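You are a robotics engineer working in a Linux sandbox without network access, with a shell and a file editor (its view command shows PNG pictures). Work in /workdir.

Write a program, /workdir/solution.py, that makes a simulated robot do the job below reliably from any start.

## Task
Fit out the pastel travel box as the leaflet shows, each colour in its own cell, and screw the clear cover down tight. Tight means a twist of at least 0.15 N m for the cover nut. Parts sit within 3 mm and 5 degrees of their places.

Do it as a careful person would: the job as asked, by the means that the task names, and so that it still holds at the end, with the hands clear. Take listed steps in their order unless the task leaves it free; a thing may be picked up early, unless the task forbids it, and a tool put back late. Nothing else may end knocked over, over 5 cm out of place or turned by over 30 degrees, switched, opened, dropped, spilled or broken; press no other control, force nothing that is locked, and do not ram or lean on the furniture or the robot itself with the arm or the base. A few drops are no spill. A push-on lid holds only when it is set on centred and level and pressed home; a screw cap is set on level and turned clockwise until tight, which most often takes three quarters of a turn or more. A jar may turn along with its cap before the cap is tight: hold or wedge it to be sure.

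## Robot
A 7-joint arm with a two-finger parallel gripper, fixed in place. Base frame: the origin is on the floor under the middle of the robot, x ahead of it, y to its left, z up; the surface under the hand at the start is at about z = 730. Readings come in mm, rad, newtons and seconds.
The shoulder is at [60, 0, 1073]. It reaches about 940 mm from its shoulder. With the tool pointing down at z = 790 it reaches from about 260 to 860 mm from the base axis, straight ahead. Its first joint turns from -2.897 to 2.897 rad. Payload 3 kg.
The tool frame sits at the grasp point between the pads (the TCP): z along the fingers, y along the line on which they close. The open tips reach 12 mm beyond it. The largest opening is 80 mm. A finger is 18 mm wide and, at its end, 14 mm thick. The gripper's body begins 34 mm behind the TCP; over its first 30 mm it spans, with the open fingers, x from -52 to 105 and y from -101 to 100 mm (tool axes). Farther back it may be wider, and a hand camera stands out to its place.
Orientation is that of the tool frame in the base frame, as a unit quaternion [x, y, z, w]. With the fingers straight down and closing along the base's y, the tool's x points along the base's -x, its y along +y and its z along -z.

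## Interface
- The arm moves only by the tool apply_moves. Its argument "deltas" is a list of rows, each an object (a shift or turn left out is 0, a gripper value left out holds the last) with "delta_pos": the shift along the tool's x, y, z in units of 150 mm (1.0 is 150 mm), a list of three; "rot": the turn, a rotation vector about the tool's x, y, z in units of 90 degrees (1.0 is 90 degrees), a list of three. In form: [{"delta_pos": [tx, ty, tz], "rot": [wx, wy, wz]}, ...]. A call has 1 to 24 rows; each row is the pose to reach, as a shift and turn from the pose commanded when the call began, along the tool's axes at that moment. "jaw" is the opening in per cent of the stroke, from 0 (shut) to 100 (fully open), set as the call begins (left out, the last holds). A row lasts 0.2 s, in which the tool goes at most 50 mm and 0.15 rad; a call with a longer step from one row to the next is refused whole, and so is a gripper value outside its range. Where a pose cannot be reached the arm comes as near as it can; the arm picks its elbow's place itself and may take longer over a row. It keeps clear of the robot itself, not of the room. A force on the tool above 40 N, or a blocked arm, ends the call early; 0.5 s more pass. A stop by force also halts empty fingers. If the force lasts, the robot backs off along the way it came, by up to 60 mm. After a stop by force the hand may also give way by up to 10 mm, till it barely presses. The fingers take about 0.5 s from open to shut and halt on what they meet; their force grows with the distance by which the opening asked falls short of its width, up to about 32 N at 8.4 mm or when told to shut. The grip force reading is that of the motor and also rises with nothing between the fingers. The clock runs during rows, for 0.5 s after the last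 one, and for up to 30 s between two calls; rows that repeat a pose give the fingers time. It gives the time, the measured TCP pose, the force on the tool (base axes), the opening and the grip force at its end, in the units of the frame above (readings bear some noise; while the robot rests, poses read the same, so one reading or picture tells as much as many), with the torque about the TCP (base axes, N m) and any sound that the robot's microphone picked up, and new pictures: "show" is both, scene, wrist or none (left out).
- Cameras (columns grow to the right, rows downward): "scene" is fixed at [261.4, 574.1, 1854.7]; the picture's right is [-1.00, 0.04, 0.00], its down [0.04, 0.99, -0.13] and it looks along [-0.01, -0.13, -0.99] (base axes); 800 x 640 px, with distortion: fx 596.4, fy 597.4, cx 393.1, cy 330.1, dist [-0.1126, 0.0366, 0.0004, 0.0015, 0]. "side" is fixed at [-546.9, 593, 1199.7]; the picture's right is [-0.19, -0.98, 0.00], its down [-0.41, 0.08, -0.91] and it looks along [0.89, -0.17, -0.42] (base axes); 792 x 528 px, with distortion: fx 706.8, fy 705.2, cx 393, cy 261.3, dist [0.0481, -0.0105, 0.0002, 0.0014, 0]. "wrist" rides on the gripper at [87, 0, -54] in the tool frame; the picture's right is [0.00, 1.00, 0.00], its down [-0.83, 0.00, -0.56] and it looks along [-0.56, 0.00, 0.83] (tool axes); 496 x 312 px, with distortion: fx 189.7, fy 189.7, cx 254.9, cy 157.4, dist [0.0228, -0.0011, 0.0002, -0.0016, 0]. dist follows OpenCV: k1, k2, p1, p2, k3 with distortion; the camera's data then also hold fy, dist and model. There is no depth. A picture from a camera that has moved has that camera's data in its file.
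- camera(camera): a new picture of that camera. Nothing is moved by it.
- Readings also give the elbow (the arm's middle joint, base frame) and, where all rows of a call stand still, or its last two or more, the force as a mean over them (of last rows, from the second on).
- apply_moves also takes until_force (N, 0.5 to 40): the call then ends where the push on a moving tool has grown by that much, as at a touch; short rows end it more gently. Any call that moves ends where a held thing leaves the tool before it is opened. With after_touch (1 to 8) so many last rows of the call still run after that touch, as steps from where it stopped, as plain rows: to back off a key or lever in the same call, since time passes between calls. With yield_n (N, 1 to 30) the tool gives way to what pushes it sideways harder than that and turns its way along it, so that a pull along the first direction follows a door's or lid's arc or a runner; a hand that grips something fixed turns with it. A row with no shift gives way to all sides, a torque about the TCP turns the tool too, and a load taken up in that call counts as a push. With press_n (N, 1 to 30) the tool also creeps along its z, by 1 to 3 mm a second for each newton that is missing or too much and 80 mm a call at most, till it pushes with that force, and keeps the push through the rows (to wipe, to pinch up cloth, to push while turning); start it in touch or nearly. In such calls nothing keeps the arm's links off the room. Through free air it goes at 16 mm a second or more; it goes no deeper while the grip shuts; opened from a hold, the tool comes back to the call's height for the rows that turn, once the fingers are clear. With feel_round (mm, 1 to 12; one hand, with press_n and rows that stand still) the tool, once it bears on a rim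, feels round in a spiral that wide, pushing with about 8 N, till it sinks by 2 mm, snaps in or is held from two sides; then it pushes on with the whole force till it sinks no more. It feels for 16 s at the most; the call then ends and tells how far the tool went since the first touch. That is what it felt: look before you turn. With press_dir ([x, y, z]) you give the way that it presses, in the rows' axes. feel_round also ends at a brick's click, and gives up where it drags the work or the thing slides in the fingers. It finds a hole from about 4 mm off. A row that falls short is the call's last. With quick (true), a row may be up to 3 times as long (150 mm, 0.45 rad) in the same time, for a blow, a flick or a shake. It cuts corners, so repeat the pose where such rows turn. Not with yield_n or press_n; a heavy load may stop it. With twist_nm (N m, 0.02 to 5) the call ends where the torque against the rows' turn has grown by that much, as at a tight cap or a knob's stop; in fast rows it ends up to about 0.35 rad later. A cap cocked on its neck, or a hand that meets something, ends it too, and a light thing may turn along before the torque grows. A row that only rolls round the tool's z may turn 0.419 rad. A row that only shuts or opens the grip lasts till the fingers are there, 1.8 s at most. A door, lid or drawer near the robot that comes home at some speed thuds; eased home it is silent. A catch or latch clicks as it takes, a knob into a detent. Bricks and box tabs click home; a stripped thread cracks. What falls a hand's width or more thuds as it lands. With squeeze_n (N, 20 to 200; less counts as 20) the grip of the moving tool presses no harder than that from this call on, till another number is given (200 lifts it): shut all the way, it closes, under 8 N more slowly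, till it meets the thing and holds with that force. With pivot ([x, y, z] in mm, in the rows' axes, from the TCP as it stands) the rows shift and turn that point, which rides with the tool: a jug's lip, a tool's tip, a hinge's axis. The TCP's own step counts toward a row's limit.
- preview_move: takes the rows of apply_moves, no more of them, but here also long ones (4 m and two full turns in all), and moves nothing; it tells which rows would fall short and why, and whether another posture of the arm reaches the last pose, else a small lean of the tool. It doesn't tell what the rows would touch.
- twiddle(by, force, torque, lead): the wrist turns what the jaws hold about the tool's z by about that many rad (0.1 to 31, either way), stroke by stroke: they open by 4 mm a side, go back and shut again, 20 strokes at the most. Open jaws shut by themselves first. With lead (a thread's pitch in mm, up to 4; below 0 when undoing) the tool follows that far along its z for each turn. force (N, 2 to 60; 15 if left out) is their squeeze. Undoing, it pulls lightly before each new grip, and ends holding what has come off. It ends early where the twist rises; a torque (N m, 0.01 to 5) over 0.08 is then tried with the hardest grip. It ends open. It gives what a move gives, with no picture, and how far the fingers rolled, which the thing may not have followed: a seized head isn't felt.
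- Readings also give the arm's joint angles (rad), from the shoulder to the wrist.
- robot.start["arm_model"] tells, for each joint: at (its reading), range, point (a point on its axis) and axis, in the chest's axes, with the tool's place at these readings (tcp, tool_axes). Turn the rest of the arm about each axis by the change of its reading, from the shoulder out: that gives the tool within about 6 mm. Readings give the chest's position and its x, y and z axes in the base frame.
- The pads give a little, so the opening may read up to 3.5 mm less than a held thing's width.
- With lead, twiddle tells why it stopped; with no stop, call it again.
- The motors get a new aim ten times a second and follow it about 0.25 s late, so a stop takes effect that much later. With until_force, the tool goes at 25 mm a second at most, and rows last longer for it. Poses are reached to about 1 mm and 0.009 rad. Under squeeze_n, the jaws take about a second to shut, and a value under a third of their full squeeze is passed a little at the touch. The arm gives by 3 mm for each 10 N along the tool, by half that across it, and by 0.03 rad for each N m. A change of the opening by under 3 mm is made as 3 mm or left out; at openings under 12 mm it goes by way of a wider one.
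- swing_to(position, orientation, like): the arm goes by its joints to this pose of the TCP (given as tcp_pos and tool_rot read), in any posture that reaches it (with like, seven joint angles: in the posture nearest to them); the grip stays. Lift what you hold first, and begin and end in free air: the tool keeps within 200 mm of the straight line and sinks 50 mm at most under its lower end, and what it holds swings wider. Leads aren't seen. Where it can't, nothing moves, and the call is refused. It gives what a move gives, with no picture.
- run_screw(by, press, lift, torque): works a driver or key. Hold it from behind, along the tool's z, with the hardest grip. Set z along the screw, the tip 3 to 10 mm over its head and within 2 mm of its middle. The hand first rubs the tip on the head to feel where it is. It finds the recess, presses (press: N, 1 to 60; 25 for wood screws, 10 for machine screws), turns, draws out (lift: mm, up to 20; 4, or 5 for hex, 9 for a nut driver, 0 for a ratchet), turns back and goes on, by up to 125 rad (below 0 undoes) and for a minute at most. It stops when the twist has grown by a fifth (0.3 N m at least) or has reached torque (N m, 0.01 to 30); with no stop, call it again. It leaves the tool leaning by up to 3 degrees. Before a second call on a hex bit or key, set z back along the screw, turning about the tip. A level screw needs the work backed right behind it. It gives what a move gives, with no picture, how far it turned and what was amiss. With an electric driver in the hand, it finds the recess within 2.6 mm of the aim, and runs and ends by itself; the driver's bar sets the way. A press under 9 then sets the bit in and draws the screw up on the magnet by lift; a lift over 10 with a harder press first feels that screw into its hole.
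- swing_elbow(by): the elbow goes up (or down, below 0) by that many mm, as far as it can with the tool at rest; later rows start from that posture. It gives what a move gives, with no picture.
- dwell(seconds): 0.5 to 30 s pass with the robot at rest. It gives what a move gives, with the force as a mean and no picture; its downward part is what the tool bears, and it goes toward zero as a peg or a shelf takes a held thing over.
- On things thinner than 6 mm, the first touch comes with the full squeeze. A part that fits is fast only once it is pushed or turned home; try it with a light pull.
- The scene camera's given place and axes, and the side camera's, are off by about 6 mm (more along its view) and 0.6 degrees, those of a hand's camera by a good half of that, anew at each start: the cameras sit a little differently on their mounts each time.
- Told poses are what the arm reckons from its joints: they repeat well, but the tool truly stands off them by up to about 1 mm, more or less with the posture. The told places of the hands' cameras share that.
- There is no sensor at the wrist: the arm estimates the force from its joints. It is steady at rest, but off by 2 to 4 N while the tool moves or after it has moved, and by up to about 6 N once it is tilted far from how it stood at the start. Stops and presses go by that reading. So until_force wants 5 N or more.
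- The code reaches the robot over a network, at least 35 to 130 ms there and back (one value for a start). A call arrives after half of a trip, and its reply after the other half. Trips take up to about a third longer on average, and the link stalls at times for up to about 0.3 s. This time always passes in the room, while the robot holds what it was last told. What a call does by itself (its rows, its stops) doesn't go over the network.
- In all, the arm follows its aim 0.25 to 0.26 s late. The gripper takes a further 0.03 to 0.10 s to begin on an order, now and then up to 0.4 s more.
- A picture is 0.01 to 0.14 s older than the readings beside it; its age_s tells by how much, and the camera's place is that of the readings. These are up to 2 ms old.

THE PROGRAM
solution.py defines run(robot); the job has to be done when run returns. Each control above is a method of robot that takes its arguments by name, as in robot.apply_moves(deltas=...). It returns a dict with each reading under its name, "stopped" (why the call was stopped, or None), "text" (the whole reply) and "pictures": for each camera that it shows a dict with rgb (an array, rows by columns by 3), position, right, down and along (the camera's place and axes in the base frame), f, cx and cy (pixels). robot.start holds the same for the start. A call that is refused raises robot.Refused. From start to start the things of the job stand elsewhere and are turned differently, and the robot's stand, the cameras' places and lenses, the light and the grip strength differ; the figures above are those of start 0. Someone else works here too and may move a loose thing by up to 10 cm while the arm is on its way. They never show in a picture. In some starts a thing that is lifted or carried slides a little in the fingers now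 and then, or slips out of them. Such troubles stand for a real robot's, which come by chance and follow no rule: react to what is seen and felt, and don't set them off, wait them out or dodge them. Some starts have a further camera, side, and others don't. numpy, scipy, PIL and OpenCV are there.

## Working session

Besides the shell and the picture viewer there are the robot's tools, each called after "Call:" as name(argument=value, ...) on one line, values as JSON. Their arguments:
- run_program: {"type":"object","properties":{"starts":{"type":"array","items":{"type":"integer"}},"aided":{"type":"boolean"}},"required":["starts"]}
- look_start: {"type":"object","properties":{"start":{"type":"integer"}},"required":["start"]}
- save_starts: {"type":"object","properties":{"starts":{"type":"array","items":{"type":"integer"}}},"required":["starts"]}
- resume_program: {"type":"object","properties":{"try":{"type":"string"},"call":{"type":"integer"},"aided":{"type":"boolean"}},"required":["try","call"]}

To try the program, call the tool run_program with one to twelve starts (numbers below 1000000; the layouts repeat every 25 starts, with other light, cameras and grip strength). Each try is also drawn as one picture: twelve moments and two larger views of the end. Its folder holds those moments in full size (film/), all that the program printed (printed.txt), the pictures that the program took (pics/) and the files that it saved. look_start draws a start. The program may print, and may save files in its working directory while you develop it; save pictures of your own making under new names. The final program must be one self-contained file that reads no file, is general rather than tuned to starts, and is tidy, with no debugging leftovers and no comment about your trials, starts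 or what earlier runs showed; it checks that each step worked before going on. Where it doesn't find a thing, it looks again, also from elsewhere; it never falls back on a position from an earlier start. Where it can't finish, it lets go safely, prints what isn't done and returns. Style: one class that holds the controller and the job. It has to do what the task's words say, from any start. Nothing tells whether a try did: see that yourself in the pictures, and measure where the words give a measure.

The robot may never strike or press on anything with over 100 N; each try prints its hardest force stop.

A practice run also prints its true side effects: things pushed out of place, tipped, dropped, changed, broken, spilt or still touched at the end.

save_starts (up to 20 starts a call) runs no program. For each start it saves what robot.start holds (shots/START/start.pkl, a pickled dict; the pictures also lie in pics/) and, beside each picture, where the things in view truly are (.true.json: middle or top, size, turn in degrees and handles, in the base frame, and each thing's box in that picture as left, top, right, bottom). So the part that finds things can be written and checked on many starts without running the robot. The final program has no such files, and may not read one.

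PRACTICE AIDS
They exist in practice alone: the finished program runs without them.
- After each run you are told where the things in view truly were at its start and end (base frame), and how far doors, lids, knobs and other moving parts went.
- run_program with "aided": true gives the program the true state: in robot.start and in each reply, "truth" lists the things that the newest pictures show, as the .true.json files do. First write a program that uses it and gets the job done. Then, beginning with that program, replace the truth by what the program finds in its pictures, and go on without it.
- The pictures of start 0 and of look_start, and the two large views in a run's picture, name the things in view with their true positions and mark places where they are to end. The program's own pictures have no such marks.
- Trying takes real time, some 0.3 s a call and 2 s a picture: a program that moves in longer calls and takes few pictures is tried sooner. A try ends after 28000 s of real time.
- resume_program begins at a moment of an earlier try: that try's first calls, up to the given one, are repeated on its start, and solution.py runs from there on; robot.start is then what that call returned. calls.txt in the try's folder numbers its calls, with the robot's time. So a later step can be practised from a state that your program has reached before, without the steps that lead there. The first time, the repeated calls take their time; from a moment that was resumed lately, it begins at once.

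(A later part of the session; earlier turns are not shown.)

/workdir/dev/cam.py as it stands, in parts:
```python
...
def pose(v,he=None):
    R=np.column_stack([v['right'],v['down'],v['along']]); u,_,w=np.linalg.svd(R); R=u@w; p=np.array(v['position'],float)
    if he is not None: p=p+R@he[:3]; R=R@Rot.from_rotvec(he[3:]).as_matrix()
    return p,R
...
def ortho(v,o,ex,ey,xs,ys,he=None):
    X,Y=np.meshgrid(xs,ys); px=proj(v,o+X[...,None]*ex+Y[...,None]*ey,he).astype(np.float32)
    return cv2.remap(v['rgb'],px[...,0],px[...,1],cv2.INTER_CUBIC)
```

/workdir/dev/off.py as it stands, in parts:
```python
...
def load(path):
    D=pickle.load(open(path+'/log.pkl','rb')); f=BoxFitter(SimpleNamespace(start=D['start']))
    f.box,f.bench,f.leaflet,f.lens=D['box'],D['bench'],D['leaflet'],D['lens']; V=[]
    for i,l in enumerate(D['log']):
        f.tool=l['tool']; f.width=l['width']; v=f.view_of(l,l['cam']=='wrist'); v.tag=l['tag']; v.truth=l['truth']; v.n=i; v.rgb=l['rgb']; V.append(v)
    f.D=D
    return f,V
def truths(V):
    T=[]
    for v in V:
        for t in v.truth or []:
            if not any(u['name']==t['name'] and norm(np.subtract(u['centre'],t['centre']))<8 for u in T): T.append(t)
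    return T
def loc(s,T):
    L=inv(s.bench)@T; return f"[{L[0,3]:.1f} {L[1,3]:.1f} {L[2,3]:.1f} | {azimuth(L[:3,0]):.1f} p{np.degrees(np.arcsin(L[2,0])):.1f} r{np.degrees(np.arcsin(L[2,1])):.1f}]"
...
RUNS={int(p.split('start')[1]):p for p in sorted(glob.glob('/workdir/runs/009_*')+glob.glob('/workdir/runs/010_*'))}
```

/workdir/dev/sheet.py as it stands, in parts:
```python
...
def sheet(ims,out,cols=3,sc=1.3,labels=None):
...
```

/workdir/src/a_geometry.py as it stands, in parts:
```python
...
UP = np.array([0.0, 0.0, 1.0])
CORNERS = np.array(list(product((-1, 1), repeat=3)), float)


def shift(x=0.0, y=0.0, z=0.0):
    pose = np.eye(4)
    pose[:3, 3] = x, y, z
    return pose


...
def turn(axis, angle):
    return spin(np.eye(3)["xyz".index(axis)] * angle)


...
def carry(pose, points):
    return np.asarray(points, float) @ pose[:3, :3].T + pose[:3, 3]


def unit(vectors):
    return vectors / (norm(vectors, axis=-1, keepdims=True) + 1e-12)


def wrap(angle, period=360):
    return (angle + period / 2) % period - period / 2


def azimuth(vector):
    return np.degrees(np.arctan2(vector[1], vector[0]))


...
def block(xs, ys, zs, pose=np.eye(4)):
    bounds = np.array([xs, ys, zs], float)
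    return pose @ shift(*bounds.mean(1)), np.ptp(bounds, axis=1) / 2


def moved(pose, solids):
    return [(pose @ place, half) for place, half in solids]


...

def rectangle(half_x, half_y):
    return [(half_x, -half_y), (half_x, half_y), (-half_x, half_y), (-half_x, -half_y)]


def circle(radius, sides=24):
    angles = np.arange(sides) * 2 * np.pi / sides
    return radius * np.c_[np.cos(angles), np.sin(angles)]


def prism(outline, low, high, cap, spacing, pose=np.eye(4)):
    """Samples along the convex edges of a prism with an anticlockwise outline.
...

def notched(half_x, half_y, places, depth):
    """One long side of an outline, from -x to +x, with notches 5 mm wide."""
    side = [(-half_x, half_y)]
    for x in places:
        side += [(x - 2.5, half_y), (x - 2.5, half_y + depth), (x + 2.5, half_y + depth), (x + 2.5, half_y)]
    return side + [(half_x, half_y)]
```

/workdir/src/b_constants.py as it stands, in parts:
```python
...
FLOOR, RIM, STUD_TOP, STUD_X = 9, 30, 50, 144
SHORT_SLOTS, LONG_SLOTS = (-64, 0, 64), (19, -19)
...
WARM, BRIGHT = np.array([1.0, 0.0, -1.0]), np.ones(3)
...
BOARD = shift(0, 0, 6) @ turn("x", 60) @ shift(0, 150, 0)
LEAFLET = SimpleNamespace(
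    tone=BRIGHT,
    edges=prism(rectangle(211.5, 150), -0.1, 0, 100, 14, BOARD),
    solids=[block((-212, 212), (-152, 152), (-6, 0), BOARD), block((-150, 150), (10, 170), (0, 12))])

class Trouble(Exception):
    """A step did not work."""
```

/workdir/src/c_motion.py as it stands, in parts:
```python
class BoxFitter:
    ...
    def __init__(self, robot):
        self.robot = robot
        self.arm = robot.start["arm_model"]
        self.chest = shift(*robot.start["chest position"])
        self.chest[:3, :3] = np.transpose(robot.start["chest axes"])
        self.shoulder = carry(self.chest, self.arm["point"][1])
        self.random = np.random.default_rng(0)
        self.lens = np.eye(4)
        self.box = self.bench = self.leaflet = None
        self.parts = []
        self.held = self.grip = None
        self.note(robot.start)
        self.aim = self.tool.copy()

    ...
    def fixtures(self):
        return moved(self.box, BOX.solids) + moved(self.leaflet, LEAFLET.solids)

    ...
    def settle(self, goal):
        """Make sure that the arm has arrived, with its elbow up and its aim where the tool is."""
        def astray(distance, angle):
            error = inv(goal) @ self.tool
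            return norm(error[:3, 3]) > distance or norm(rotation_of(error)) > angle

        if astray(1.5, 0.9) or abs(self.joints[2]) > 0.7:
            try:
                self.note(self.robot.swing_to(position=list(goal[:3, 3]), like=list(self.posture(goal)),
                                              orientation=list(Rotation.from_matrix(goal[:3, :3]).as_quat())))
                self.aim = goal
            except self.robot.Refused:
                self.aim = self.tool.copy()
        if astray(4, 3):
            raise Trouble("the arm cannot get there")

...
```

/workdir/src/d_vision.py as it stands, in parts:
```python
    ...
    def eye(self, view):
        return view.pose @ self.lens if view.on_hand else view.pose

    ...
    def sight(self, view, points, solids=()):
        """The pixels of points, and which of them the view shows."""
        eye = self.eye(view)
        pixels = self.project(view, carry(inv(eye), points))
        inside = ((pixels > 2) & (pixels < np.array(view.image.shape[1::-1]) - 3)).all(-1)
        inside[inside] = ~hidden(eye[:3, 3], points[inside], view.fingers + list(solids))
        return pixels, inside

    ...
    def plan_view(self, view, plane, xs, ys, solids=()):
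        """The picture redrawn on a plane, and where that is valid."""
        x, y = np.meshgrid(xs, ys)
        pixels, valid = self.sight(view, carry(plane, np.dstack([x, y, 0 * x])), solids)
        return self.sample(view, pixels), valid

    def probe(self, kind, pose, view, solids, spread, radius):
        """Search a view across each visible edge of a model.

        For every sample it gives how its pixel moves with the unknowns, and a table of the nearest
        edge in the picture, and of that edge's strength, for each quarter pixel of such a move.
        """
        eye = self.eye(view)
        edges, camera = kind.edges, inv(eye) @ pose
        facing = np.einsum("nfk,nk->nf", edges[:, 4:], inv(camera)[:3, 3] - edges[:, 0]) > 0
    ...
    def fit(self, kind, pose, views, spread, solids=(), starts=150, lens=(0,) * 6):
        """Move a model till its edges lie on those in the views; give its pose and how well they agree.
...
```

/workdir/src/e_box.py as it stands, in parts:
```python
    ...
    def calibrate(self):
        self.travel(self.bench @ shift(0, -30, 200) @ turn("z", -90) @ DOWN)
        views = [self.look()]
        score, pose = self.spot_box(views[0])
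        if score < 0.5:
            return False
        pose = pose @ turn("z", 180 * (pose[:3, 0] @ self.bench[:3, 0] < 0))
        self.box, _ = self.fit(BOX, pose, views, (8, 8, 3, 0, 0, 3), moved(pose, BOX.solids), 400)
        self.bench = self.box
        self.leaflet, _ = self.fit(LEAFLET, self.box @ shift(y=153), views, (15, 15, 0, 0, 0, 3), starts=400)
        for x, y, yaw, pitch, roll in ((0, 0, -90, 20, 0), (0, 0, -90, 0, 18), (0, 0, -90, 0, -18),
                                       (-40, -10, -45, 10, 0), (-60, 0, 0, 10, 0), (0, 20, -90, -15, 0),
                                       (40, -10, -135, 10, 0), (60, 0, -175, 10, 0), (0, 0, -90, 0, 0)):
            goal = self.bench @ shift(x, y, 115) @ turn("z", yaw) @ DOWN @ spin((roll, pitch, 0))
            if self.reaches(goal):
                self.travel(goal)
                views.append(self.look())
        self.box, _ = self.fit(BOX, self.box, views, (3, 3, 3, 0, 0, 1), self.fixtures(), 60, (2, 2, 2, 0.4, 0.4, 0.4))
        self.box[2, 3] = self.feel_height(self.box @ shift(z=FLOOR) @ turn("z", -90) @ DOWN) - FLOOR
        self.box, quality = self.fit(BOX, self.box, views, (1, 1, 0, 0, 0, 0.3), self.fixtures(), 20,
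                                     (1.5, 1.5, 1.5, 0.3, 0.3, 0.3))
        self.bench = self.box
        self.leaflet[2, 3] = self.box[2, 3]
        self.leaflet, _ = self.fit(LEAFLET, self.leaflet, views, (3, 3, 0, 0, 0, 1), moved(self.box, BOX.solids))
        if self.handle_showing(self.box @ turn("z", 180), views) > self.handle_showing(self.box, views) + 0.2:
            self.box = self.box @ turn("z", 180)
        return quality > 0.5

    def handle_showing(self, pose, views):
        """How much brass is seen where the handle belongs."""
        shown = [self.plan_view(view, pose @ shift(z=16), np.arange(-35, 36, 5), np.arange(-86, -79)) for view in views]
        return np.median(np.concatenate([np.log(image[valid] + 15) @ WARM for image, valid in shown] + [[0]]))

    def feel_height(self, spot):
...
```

View /tmp/a.png

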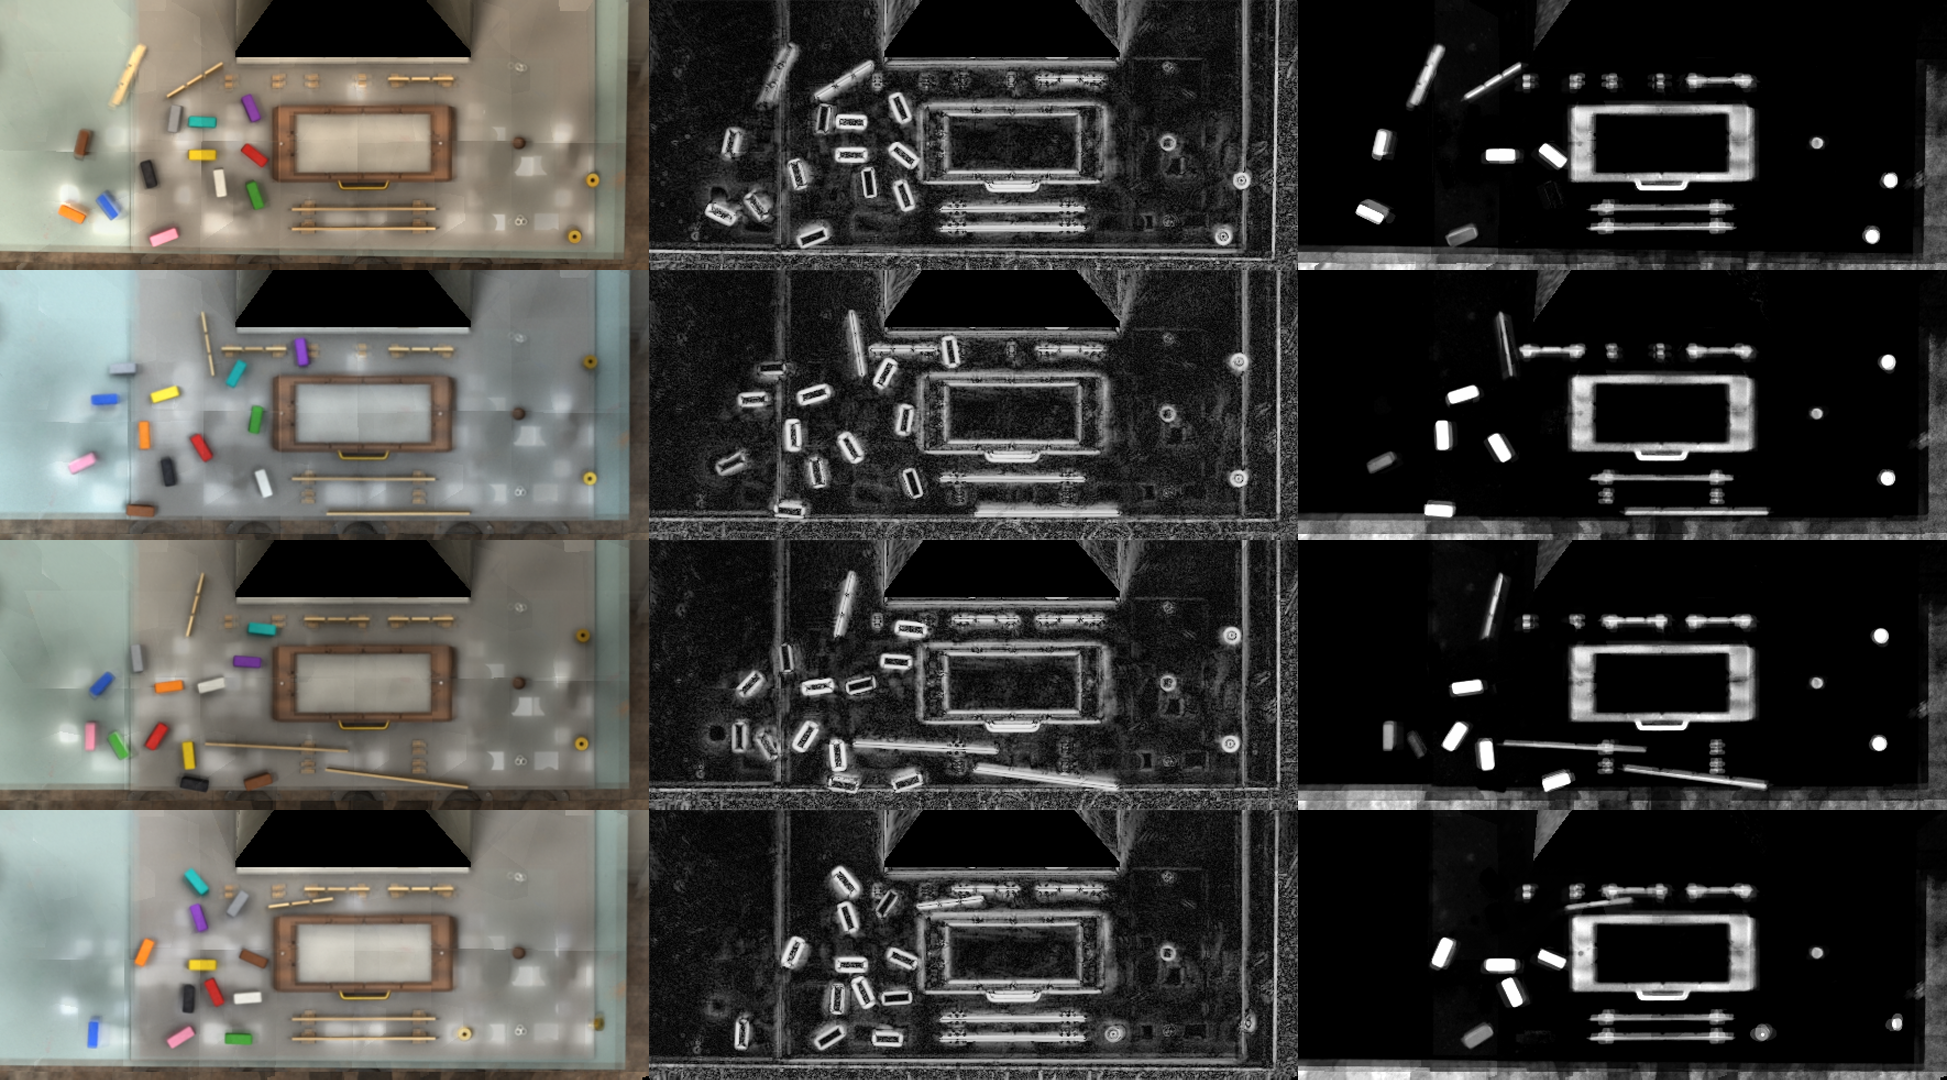

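```bash
cd /workdir; cat > dev/t_dim.py <<'E'
import sys; sys.path.insert(0,'/workdir/dev')
from cam import *; from sheet import sheet
L=pickle.load(open('runs/004_start0/log.pkl','rb'))
he=np.array([-1.33,.68,.43,*np.radians([.06,-.2,-.06])]); Rb=Rot.from_euler('z',-45.02,degrees=True).as_matrix(); o=np.array([434.99,394.83,738.6]); W=lambda *p:o+Rb@np.array(p,float); X,Y,Z=Rb.T
g=np.arange(-20,20,.1); ims=[]
def grid(im):
    im=np.uint8(np.clip(im*1.3,0,255))
    for k in range(0,400,50): im[k,::4]=(0,255,255); im[::4,k]=(0,255,255)
    return im
def side(i,c,z=12):
    p,_=pose(L[i],he); d=(W(*c,0)-p); d[2]=0; d/=np.linalg.norm(d); return grid(ortho(L[i],W(*c,z),np.cross(d,Z),Z,g,-g,he))
top=lambda i,c,z:grid(ortho(L[i],W(*c,z),X,Y,g,-g,he))
ims=[top(19,(284,-144),4),top(22,(284,-144),4),top(18,(284,144),4),top(16,(284,0),24),top(17,(284,0),24),side(19,(284,0)),side(20,(284,0)),side(14,(284,0)),
 top(20,(410,-15),14),top(21,(410,-15),14),side(17,(410,-15)),side(19,(410,-15))]
sheet(ims,'/tmp/a.png',4,1)
E
python3 dev/t_dim.py
```

```text
(no output)
```

View /tmp/a.png

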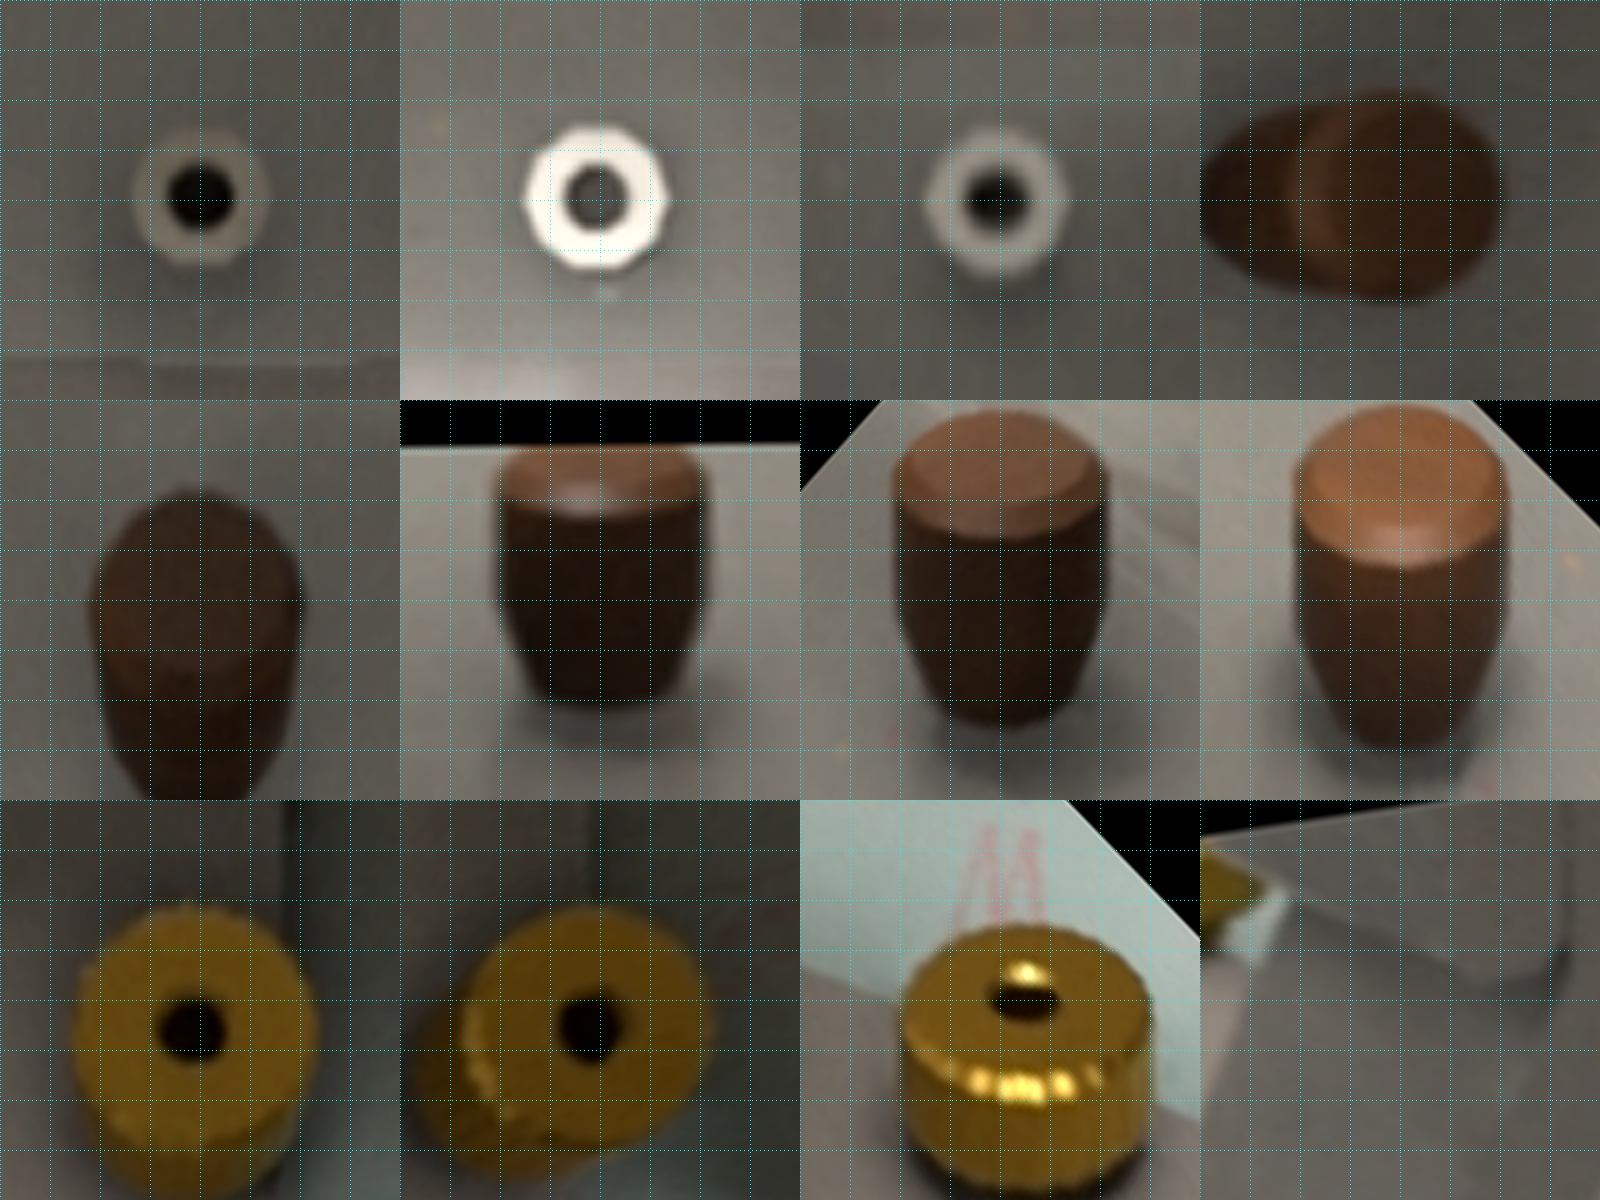

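```bash
cd /workdir; python3 - <<'E'
import re
p='src/a_geometry.py'; s=open(p).read()
s=s.replace('''def notched(''','''def marking(outline, spacing, pose):
    """Samples along the border of a flat shape."""
    samples = prism(outline, 0, 0, 100, spacing, pose)
    samples = samples[samples[:, 4] @ pose[:3, 2] > 0.5]
    samples[:, 5] = -samples[:, 4]
    return samples


def notched(''')
s=s.replace('''def rectangle(''','''def taps(image, yaw, xs, ys):
    """Copies of a plan, each shifted to bring one point of a turned grid onto the origin."""
    points = np.rint(carry(turn("z", yaw), [(x, y, 0) for x in xs for y in ys])[:, :2] / CELL).astype(int)
    rim = abs(points).max()
    padded, (height, width) = np.pad(image, rim), image.shape
    return np.array([padded[y:y + height, x:x + width] for x, y in points + rim])


def rectangle(''')
s=s.replace('''CORNERS = np.array(list(product((-1, 1), repeat=3)), float)
''','''CORNERS = np.array(list(product((-1, 1), repeat=3)), float)
CELL = 2  # mm per pixel of a plan
''')
open(p,'w').write(s)
p='src/b_constants.py'; s=open(p).read()
s=s.replace("prism(rectangle(211.5, 150), -0.1, 0, 100, 14, BOARD)","marking(rectangle(211.5, 150), 14, BOARD)")
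s=s.replace('''

class Trouble''','''SHORT = SimpleNamespace(
    name="short divider", count=3, half=np.array([59, 2, 8]), tone=WARM,
    edges=prism([(-59, -8), (59, -8)] + notched(59, 8, (-19, 19), -8)[::-1], -2, 2, 16, 3, turn("x", 90)))
LONG = SimpleNamespace(
    name="long divider", count=2, half=np.array([130, 2, 8]), tone=WARM,
    edges=prism(notched(130, -8, SHORT_SLOTS, 8) + [(130, 8), (-130, 8)], -2, 2, 16, 4, turn("x", 90)))
PASTEL = SimpleNamespace(
    name="pastel", count=12, half=np.array([25, 9.5, 9.5]), tone=None,
    edges=prism(rectangle(24.4, 8.9), -8.9, 8.9, 18, 2.5))
NUT = SimpleNamespace(
    name="nut", count=2, half=np.array([12.2, 12.2, 7]), tone=None,
    edges=np.concatenate([prism(circle(12.1), -3, 6.3, 20, 2.5), marking(circle(3.4, 12), 2, shift(z=6.3))]))
KNOB = prism(circle(10.4), 11, 21.8, 20, 3)
COVER = SimpleNamespace(
    name="cover", count=1, half=np.array([160, 67, 2]), tone=None,
    edges=np.concatenate([KNOB[KNOB[:, 0, 2] > 11.1]] + [marking(circle(radius, 14), 3, shift(x, 0, 2))
                                                        for x in (-STUD_X, STUD_X) for radius in (3.3, 7)]))
KINDS = (LONG, SHORT, COVER, PASTEL, NUT)
for _kind in KINDS:
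    _kind.solids = [(np.eye(4), _kind.half)] + [block((-11, 11), (-11, 11), (2, 24))] * (_kind is COVER)


class Trouble''')
open(p,'w').write(s)
E
cat > src/f_parts.py <<'E'
    # ---- the loose parts ----

    def plan(self, views, level, xs, ys):
        """Fuse views on a level above the mat into plans of oriented edges, warm colour and brightness."""
        x, y = np.meshgrid(xs, ys)
        points = carry(self.bench, np.dstack([x, y, 0 * x + level]))
        sums, total = np.zeros((4,) + x.shape, np.float32), 1e-3
        for view in views:
            image, valid = self.plan_view(view, self.bench @ shift(z=level), xs, ys,
                                          moved(self.leaflet, LEAFLET.solids[:1]))
            weight = cv2.erode(np.uint8(valid), np.ones((3, 3))) * unit(points - self.eye(view)[:3, 3])[..., 2] ** 4
            logs = np.log(image / self.white + 15, dtype=np.float32)
            light = logs.mean(2, keepdims=True)
            tones = np.dstack([light, 2 * (logs - light)]) / 8
            square = ((cv2.Sobel(tones, -1, 1, 0) + 1j * cv2.Sobel(tones, -1, 0, 1)) ** 2).sum(2)
            edge = square / (abs(square) + 0.06 * np.sqrt(abs(square)) + 1e-9)
            sums += weight * np.array([edge.real, edge.imag, np.clip((logs @ WARM - 0.12) / 0.25, 0, 1), light[..., 0]])
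            total = total + weight
        return sums / total

    @staticmethod
    def likeness(kind, plans, yaw):
        """How much the plans look like a part turned by yaw, at every place."""
        cosines, sines, warm, light = plans
        if kind is PASTEL:
            edge = cosines * np.cos(np.radians(2 * yaw), dtype="f") + sines * np.sin(np.radians(2 * yaw), dtype="f")
            sides = np.array([-taps(edge, yaw, range(-18, 19, 6), [y]).mean(0) for y in (-9, 9)]
                             + [taps(edge, yaw, [x], (-4, 0, 4)).mean(0) for x in (-24, 24)])
            return (sides.mean(0) + sides.min(0)) / 2 - 0.3 * taps(abs(edge), yaw, range(-15, 16, 6), [0]).mean(0)
        if kind in (SHORT, LONG):
            end = kind.half[0]
            line = taps(warm, yaw, np.arange(6 - end, end - 4, 8), [0])
            flanks = [taps(warm, yaw, np.arange(6 - end, end - 4, 16), [y]).mean(0) for y in (-16, 16)]
            beyond = taps(warm, yaw, (-end - 10, -end - 5, end + 5, end + 10), [0]).mean(0)
            return (line.min(0) + line.mean(0)) / 2 - 0.7 * np.maximum(*flanks) - 0.3 * beyond
        disc = cv2.blur(warm, (7, 7))
        if kind is NUT:
            return disc - taps(disc, 45, (-18, 18), (-18, 18)).mean(0) / 2 - taps(disc, 0, (-18, 18), (-18, 18)).mean(0)
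        holes = maximum_filter(cv2.GaussianBlur(light, (0, 0), 2.2) - cv2.GaussianBlur(light, (0, 0), 0.8), 3)
        return np.minimum(taps(holes, yaw, (-STUD_X, STUD_X), [0]).min(0) * 8, 1) * disc

    def candidates(self, views, kinds, levels, xs, ys):
        """Rough poses of parts whose tops lie near one of the levels, the likeliest first."""
        x, y = np.meshgrid(xs, ys)
        in_box = abs(carry(inv(self.box) @ self.bench, np.dstack([x, y, 0 * x])))
        found = {kind.name: [] for kind in kinds}
        for level in levels:
            plans = self.plan(views, level, xs, ys)
            plans[:3] *= (in_box[..., 0] > 162) | (in_box[..., 1] > 69)
            for kind in kinds:
                step = {"nut": 180, "pastel": 10, "short divider": 4}.get(kind.name, 1.5)
                best, yaws = np.zeros(x.shape), np.zeros(x.shape)
                for yaw in np.arange(0, 180, step) if kind is not COVER or level < 5 else ():
                    score = self.likeness(kind, plans, yaw)
                    yaws[score > best] = yaw
                    best = np.maximum(best, score)
                peaks = (best == maximum_filter(best, 11)) & (best > 0.12)
                found[kind.name] += [(s, self.bench @ shift(u, v, level + 1 - kind.half[2]) @ turn("z", yaw))
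                                     for s, u, v, yaw in zip(best[peaks], x[peaks], y[peaks], yaws[peaks])]
        return {name: sorted(poses, key=lambda c: -c[0]) for name, poses in found.items()}

    def facing_views(self, views, pose, count=4):
        """The views that show a place best."""
        def merit(view):
            way = pose[:3, 3] - self.eye(view)[:3, 3]
            return self.sight(view, carry(pose, CORNERS * 12))[1].mean() * -way[2] / norm(way) ** 2

        return [view for view in sorted(views, key=merit, reverse=True)[:count] if merit(view) > 0]

E
python3 - <<'E'
p='/workdir/src/e_box.py'; s=open(p).read()
s=s.replace('''        if self.handle_showing(''','''        floor = np.median(self.colours(views, self.box @ shift(z=FLOOR), (110, 35)), 0)
        self.white = floor / floor.mean()
        if self.handle_showing(''',1)
s=s.replace('''        shown = [self.plan_view(view, pose @ shift(z=16), np.arange(-35, 36, 5), np.arange(-86, -79)) for view in views]
        return np.median(np.concatenate([np.log(image[valid] + 15) @ WARM for image, valid in shown] + [[0]]))
''','''        return np.median(np.log(self.colours(views, pose @ shift(0, -83, 16), (35, 3)) + 15) @ WARM)
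''')
open(p,'w').write(s)
p='/workdir/src/d_vision.py'; s=open(p).read()
s=s.replace('''    def probe(''','''    def colours(self, views, plane, half):
        """The colours that the views show on a patch of a plane."""
        shown = [self.plan_view(view, plane, *(np.linspace(-h, h, 9) for h in half)) for view in views]
        return np.concatenate([image[valid] for image, valid in shown] + [np.full((1, 3), 100)])

    def probe(''',1)
open(p,'w').write(s)
p='/workdir/src/c_motion.py'; s=open(p).read()
s=s.replace("        self.lens = np.eye(4)\n","        self.lens, self.white = np.eye(4), np.ones(3)\n").replace("astray(1.5, 0.9)","astray(3, 1.5)").replace("astray(4, 3)","astray(5, 3)")
open(p,'w').write(s)
p='/workdir/dev/off.py'; s=open(p).read()
s=s.replace("    f.D=D\n","    f.D=D; w=np.median(f.colours(V[2:12],f.box@shift(z=9),(110,35)),0); f.white=w/w.mean()\n")
open(p,'w').write(s)
E
sed -i 's/kind in (SHORT, LONG)/kind is SHORT or kind is LONG/' src/f_parts.py
dev/mk.sh; cat > dev/t_cand.py <<'E'
from off import *
for k in map(int,sys.argv[1:]):
    f,V=load(RUNS[k]); T=truths(V); V=[v for v in V if v.tag]; t=time.time()
    C=f.candidates(V,KINDS,(17,9,3),np.arange(-640,500,2.),np.arange(-226,250,2.)); print('==',k,time.time()-t,f.white)
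    for kind in KINDS:
        seen=[]
        for s,P in C[kind.name]:
            if any(norm((P-Q)[:2,3])<10 for Q in seen): continue
            seen.append(P)
            if len(seen)>kind.count+4: break
            vs=f.facing_views(V,P); t=time.time()
            R,q=f.fit(kind,P,vs,(3,3,4,6,4,3),f.fixtures())
            m=[u for u in T if kind.name in u['name'] and norm(np.subtract(u['centre'],R[:3,3]))<15]
            print(kind.name[:6],f"{s:.2f} q{q:.2f}",loc(f,P)[:22],loc(f,R),*[(np.round((R[:3,3]-u['centre'])@f.bench[:3,:3],1),round(wrap(azimuth(R[:3,0])-u['yaw'],180),1),u['tilt']) for u in m])
E
cd dev; python3 t_cand.py 5 1 | sed 's/np.float64//g; s/array//'
```

```text
== 5 18.693930864334106 [1.10724475 1.01727782 0.87547743]
long d 0.84 q0.63 [2.0 -154.0 2.0 | -0.0 [0.4 -156.1 7.3 | 0.2 p0.3 r-3.0] (([ 0.2, -1.3, -1.2]), (0.2), 0)
long d 0.70 q0.69 [0.0 -120.0 2.0 | -0.0 [0.1 -119.5 7.8 | 0.2 p0.2 r-1.8] (([ 0.3, -0.7, -0.7]), (0.2), 0)
long d 0.42 q0.40 [24.0 70.0 2.0 | -0.0  [21.3 66.2 2.0 | -1.0 p-0.5 r-2.0]
long d 0.34 q0.53 [-28.0 70.0 2.0 | -0.0 [-27.7 64.6 2.0 | 0.2 p0.0 r-3.2]
long d 0.29 q0.30 [372.0 -226.0 2.0 | -0 [371.8 -223.9 -2.1 | -1.1 p-0.3 r10.9]
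long d 0.28 q0.49 [-56.0 -156.0 -4.0 | 1 [-57.0 -156.7 7.0 | 0.3 p0.1 r-3.3]
short  0.88 q0.62 [-308.0 114.0 2.0 | 32 [-307.1 116.1 9.5 | 31.5 p-0.9 r2.1] (([ 0.1, -0.3,  1. ]), (0.5), 0)
short  0.82 q0.55 [108.0 118.0 2.0 | -0. [104.4 118.4 8.8 | -0.0 p0.2 r1.6] (([ 0.5, -0. ,  0.3]), (-0.1), 0)
short  0.76 q0.55 [-70.0 -154.0 2.0 | -0 [-71.1 -156.4 7.5 | -0.2 p-0.6 r-2.9]
short  0.76 q0.38 [-432.0 130.0 -4.0 | 6 [-434.4 133.1 -3.7 | 65.1 p4.3 r-20.5] (([-2.5,  0.6, -4.2]), (0.1), 101)
short  0.72 q0.62 [76.0 -154.0 2.0 | -0. [71.7 -155.8 7.6 | 0.1 p0.2 r-3.1]
short  0.66 q0.63 [76.0 -118.0 2.0 | -0. [72.6 -119.2 8.1 | -0.1 p-0.3 r-2.0]
short  0.61 q0.59 [-76.0 -120.0 2.0 | -0 [-71.2 -119.8 8.0 | 0.1 p-0.1 r-1.9]
cover 1.00 q0.29 [-298.0 -20.0 2.0 | 70 [-295.0 -21.9 -0.0 | 69.6 p-0.4 r-1.8]
cover 1.00 q0.23 [-200.0 -20.0 2.0 | 16 [-200.1 -20.6 -3.1 | 161.7 p6.0 r-0.6]
cover 0.98 q0.27 [-188.0 -26.0 2.0 | 11 [-185.9 -30.1 -2.6 | 114.1 p1.9 r-1.5]
cover 0.95 q0.23 [58.0 114.0 2.0 | 19.5 [58.0 110.9 0.8 | 20.7 p-1.1 r3.6]
cover 0.94 q0.23 [100.0 -152.0 2.0 | 15 [98.0 -148.4 -4.7 | 148.3 p2.2 r4.3]
pastel 0.82 q0.72 [-466.0 -116.0 0.5 | 1 [-467.2 -116.4 0.7 | 127.6 p0.1 r3.9] (([-0.1, -0.5,  0.2]), (0.6), 0)
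pastel 0.79 q0.64 [-292.0 -20.0 8.5 | -0 [-292.6 -20.5 9.5 | -0.1 p0.1 r3.8] (([ 0.9, -0.7,  0. ]), (0.9), 0)
pastel 0.77 q0.65 [-198.0 -22.0 8.5 | 14 [-197.8 -21.9 9.3 | 141.6 p0.0 r1.7] (([ 0.7, -0.4, -0.2]), (0.6), 0)
pastel 0.77 q0.67 [-196.0 -94.0 8.5 | 11 [-197.0 -94.7 9.3 | 110.4 p0.0 r1.9] (([-0.3, -0.2, -0.2]), (0.3), 0)
pastel 0.76 q0.66 [-294.0 38.0 8.5 | -0. [-293.2 39.5 9.6 | -3.4 p-0.2 r2.4] (([0.3, 0.3, 0.1]), (-0.4), 0)
pastel 0.73 q0.55 [-262.0 -72.0 8.5 | 10 [-260.8 -72.0 10.0 | 97.4 p-0.1 r-0.5] (([ 0.6, -0.6,  0.5]), (-0.6), 0)
pastel 0.73 q0.66 [-204.0 64.0 8.5 | 110 [-203.8 64.4 9.6 | 113.8 p0.7 r-1.4] (([ 0.2, -0.2,  0.1]), (-0.3), 0)
pastel 0.73 q0.72 [-516.0 4.0 0.5 | 80.0 [-515.7 2.8 1.1 | 77.3 p-1.1 r1.8]
pastel 0.73 q0.61 [-364.0 -170.0 8.5 | 2 [-362.7 -170.5 9.7 | 20.6 p-0.6 r-3.0] (([ 0.3, -0.8,  0.2]), (0.6), 0)
pastel 0.69 q0.69 [-534.0 -130.0 0.5 | 1 [-534.1 -129.9 0.6 | 155.2 p-0.1 r4.7] (([-0.8, -1.1,  0.1]), (1.1), 0)
pastel 0.68 q0.66 [-390.0 -56.0 8.5 | 11 [-391.0 -55.9 10.3 | 106.4 p0.2 r0.8]
pastel 0.53 q0.52 [-344.0 46.0 8.5 | 80. [-344.2 44.7 9.7 | 81.3 p0.5 r1.7] (([ 0.2, -1.3,  0.2]), (0.3), 0)
pastel 0.22 q0.14 [-112.0 -152.0 0.5 | 2 [-117.7 -146.5 -0.3 | 17.4 p-0.3 r-0.8]
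pastel 0.21 q0.27 [-552.0 -212.0 0.5 | 1 [-553.6 -213.5 1.9 | 173.4 p5.8 r2.6]
pastel 0.21 q0.26 [68.0 -142.0 -5.5 | 17 [65.3 -145.2 -10.1 | 178.5 p3.0 r-11.6]
pastel 0.19 q0.35 [-418.0 168.0 -5.5 | 7 [-416.1 163.6 -3.6 | 66.4 p1.2 r-8.7]
nut 1.00 q0.73 [416.0 -66.0 3.0 | -0. [416.9 -67.6 6.9 | 0.2 p2.0 r-1.6]
nut 1.00 q0.70 [384.0 -170.0 3.0 | -0 [383.7 -170.8 6.9 | -0.1 p1.6 r-1.1]
nut 0.89 q0.31 [148.0 118.0 -3.0 | -0 [152.0 118.5 0.2 | 0.1 p-0.9 r-0.2]
nut 0.89 q0.30 [58.0 116.0 -3.0 | -0. [56.3 118.2 -0.5 | 0.2 p1.5 r-3.1]
nut 0.82 q0.27 [-312.0 -20.0 11.0 | - [-306.9 -21.6 8.8 | -0.1 p-0.8 r2.5]
nut 0.82 q0.19 [-278.0 -22.0 3.0 | -0 [-279.2 -20.0 6.0 | 0.1 p0.1 r-2.9]
== 1 18.95119595527649 [0.98720067 1.01715179 0.99564754]
long d 0.76 q0.55 [62.0 -182.0 2.0 | -0. [63.2 -182.3 10.0 | 0.0 p-0.3 r-2.2] (([ 2.3, -1.2,  0.4]), (0.1), 0)
long d 0.72 q0.62 [-0.0 -118.0 2.0 | -0. [0.3 -119.2 9.7 | -0.2 p-0.3 r-3.0] (([ 2.3, -1.1,  0.1]), (-0.1), 0)
long d 0.36 q0.20 [8.0 70.0 2.0 | -0.0 p [7.0 67.6 2.0 | -1.8 p-0.1 r-0.5]
long d 0.33 q0.28 [-30.0 70.0 2.0 | -0.0 [-29.8 69.1 2.0 | 2.0 p-0.0 r0.3]
long d 0.25 q0.40 [28.0 -76.0 -4.0 | 3.0 [26.6 -68.3 7.3 | 0.5 p1.6 r11.1]
long d 0.24 q0.16 [60.0 -74.0 -4.0 | 3.0 [61.5 -71.8 1.7 | 0.3 p0.5 r-1.1]
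short  0.86 q0.51 [-196.0 118.0 2.0 | -0 [-199.3 118.6 9.1 | -0.1 p-0.1 r3.9] (([ 2.7, -0.3, -0.5]), (-0.0), 0)
short  0.81 q0.50 [108.0 116.0 2.0 | -0. [104.2 118.1 8.1 | -0.2 p-0.0 r3.7] (([ 2.1, -0.6, -1.5]), (-0.2), 0)
short  0.68 q0.59 [-284.0 132.0 2.0 | 10 [-283.3 127.6 9.4 | 99.6 p0.3 r-1.8] (([ 2.1,  0.1, -0.2]), (0.6), 0)
short  0.67 q0.47 [128.0 -184.0 -4.0 | - [126.1 -183.1 8.6 | 0.1 p-0.3 r-4.5]
short  0.66 q0.45 [138.0 -182.0 2.0 | -0 [134.4 -182.3 10.2 | 0.3 p0.2 r-2.7]
short  0.63 q0.49 [-10.0 -182.0 2.0 | -0 [-7.9 -182.1 10.2 | -0.0 p-0.0 r-2.0]
short  0.62 q0.58 [68.0 -118.0 2.0 | -0. [71.0 -119.5 9.3 | 0.1 p0.2 r-2.9]
cover 0.93 q0.22 [60.0 114.0 2.0 | 19.5 [60.2 115.7 -0.5 | 23.2 p1.2 r-3.1]
cover 0.84 q0.24 [-154.0 116.0 2.0 | 15 [-154.9 110.1 0.2 | 160.1 p-2.1 r-2.2]
cover 0.81 q0.28 [-304.0 -58.0 2.0 | 58 [-302.5 -52.1 -3.3 | 56.0 p-5.2 r-3.4]
cover 0.80 q0.22 [-294.0 -72.0 2.0 | 64 [-291.7 -69.4 -3.1 | 66.4 p-2.1 r3.4]
cover 0.79 q0.19 [-32.0 -80.0 2.0 | 133 [-33.6 -77.4 6.1 | 132.4 p-3.2 r1.4]
pastel 0.80 q0.59 [-112.0 112.0 8.5 | 10 [-112.7 111.7 10.2 | 98.6 p0.4 r2.2] (([ 1.6, -1.5, -0.4]), (-0.3), 0)
pastel 0.78 q0.59 [-196.0 -12.0 8.5 | 80 [-195.6 -11.8 10.1 | 80.1 p0.1 r0.1] (([ 2.2, -0.5, -0.5]), (-0.9), 0)
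pastel 0.78 q0.59 [-398.0 -40.0 8.5 | 90 [-399.0 -39.6 9.7 | 92.2 p0.9 r4.8] (([ 1.7, -0.9, -0.9]), (-0.8), 0)
pastel 0.75 q0.70 [-472.0 28.0 0.5 | -0. [-473.0 28.0 0.5 | 3.5 p-1.1 r5.8] (([ 2.7,  0.2, -1.1]), (0.5), 0)
pastel 0.74 q0.56 [-360.0 34.0 8.5 | 20. [-361.2 35.7 10.3 | 17.2 p-0.3 r7.9] (([ 2.8,  0.8, -0.3]), (0.3), 0)
pastel 0.74 q0.57 [-294.0 -62.0 8.5 | 12 [-294.8 -62.4 9.9 | 120.2 p-0.0 r1.0] (([ 2.1, -0.3, -0.7]), (0.2), 0)
pastel 0.72 q0.44 [-182.0 -128.0 8.5 | 1 [-181.7 -126.8 9.8 | 109.0 p-1.2 r1.6] (([ 2. , -1. , -0.8]), (0.0), 0)
pastel 0.68 q0.60 [-232.0 72.0 8.5 | 60. [-231.5 72.6 9.5 | 61.6 p0.9 r1.9] (([ 2.4, -0.3, -1.1]), (0.6), 0)
pastel 0.66 q0.58 [-406.0 -178.0 8.5 | - [-405.1 -177.5 10.3 | -3.6 p0.8 r-3.1]
pastel 0.64 q0.58 [-356.0 -108.0 8.5 | 1 [-355.6 -107.4 10.0 | 100.2 p-0.9 r2.1]
pastel 0.64 q0.52 [-514.0 -92.0 0.5 | 20 [-515.0 -92.2 -0.0 | 24.9 p-0.9 r1.6] (([ 1.8,  0.2, -1.6]), (-0.0), 0)
pastel 0.36 q0.42 [-438.0 82.0 8.5 | -0. [-436.7 83.4 6.2 | -1.3 p9.8 r0.8] (([ 2.2, -0.9, -1.4]), (0.7), 13)
pastel 0.21 q0.24 [-90.0 98.0 -5.5 | 100 [-91.2 96.9 -3.8 | 96.6 p-1.5 r-0.6]
pastel 0.17 q0.24 [-598.0 -206.0 -5.5 |  [-598.3 -210.0 -0.4 | -0.3 p-0.1 r1.1]
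pastel 0.17 q0.18 [394.0 -190.0 -5.5 | - [393.3 -190.5 -6.0 | 0.4 p0.3 r1.6]
pastel 0.17 q0.17 [480.0 -44.0 -5.5 | 50 [488.0 -43.5 -0.0 | 49.2 p-0.9 r4.6]
nut 1.00 q0.62 [412.0 96.0 3.0 | -0.0 [412.6 95.7 7.6 | -0.1 p-0.2 r-1.4]
nut 1.00 q0.63 [410.0 -120.0 3.0 | -0 [411.6 -118.7 8.2 | -0.0 p-0.5 r0.5]
nut 0.90 q0.31 [148.0 116.0 -3.0 | -0 [150.6 117.9 -2.3 | 0.1 p0.2 r-4.3]
nut 0.90 q0.30 [60.0 116.0 -3.0 | -0. [59.2 118.3 -2.3 | 0.0 p-0.5 r-2.8]
nut 0.88 q0.28 [-154.0 116.0 -3.0 | - [-152.2 118.3 -1.6 | -0.1 p-1.4 r-4.6]
nut 0.88 q0.30 [-244.0 114.0 3.0 | -0 [-247.2 117.6 0.8 | 0.0 p-1.8 r-3.6]
```

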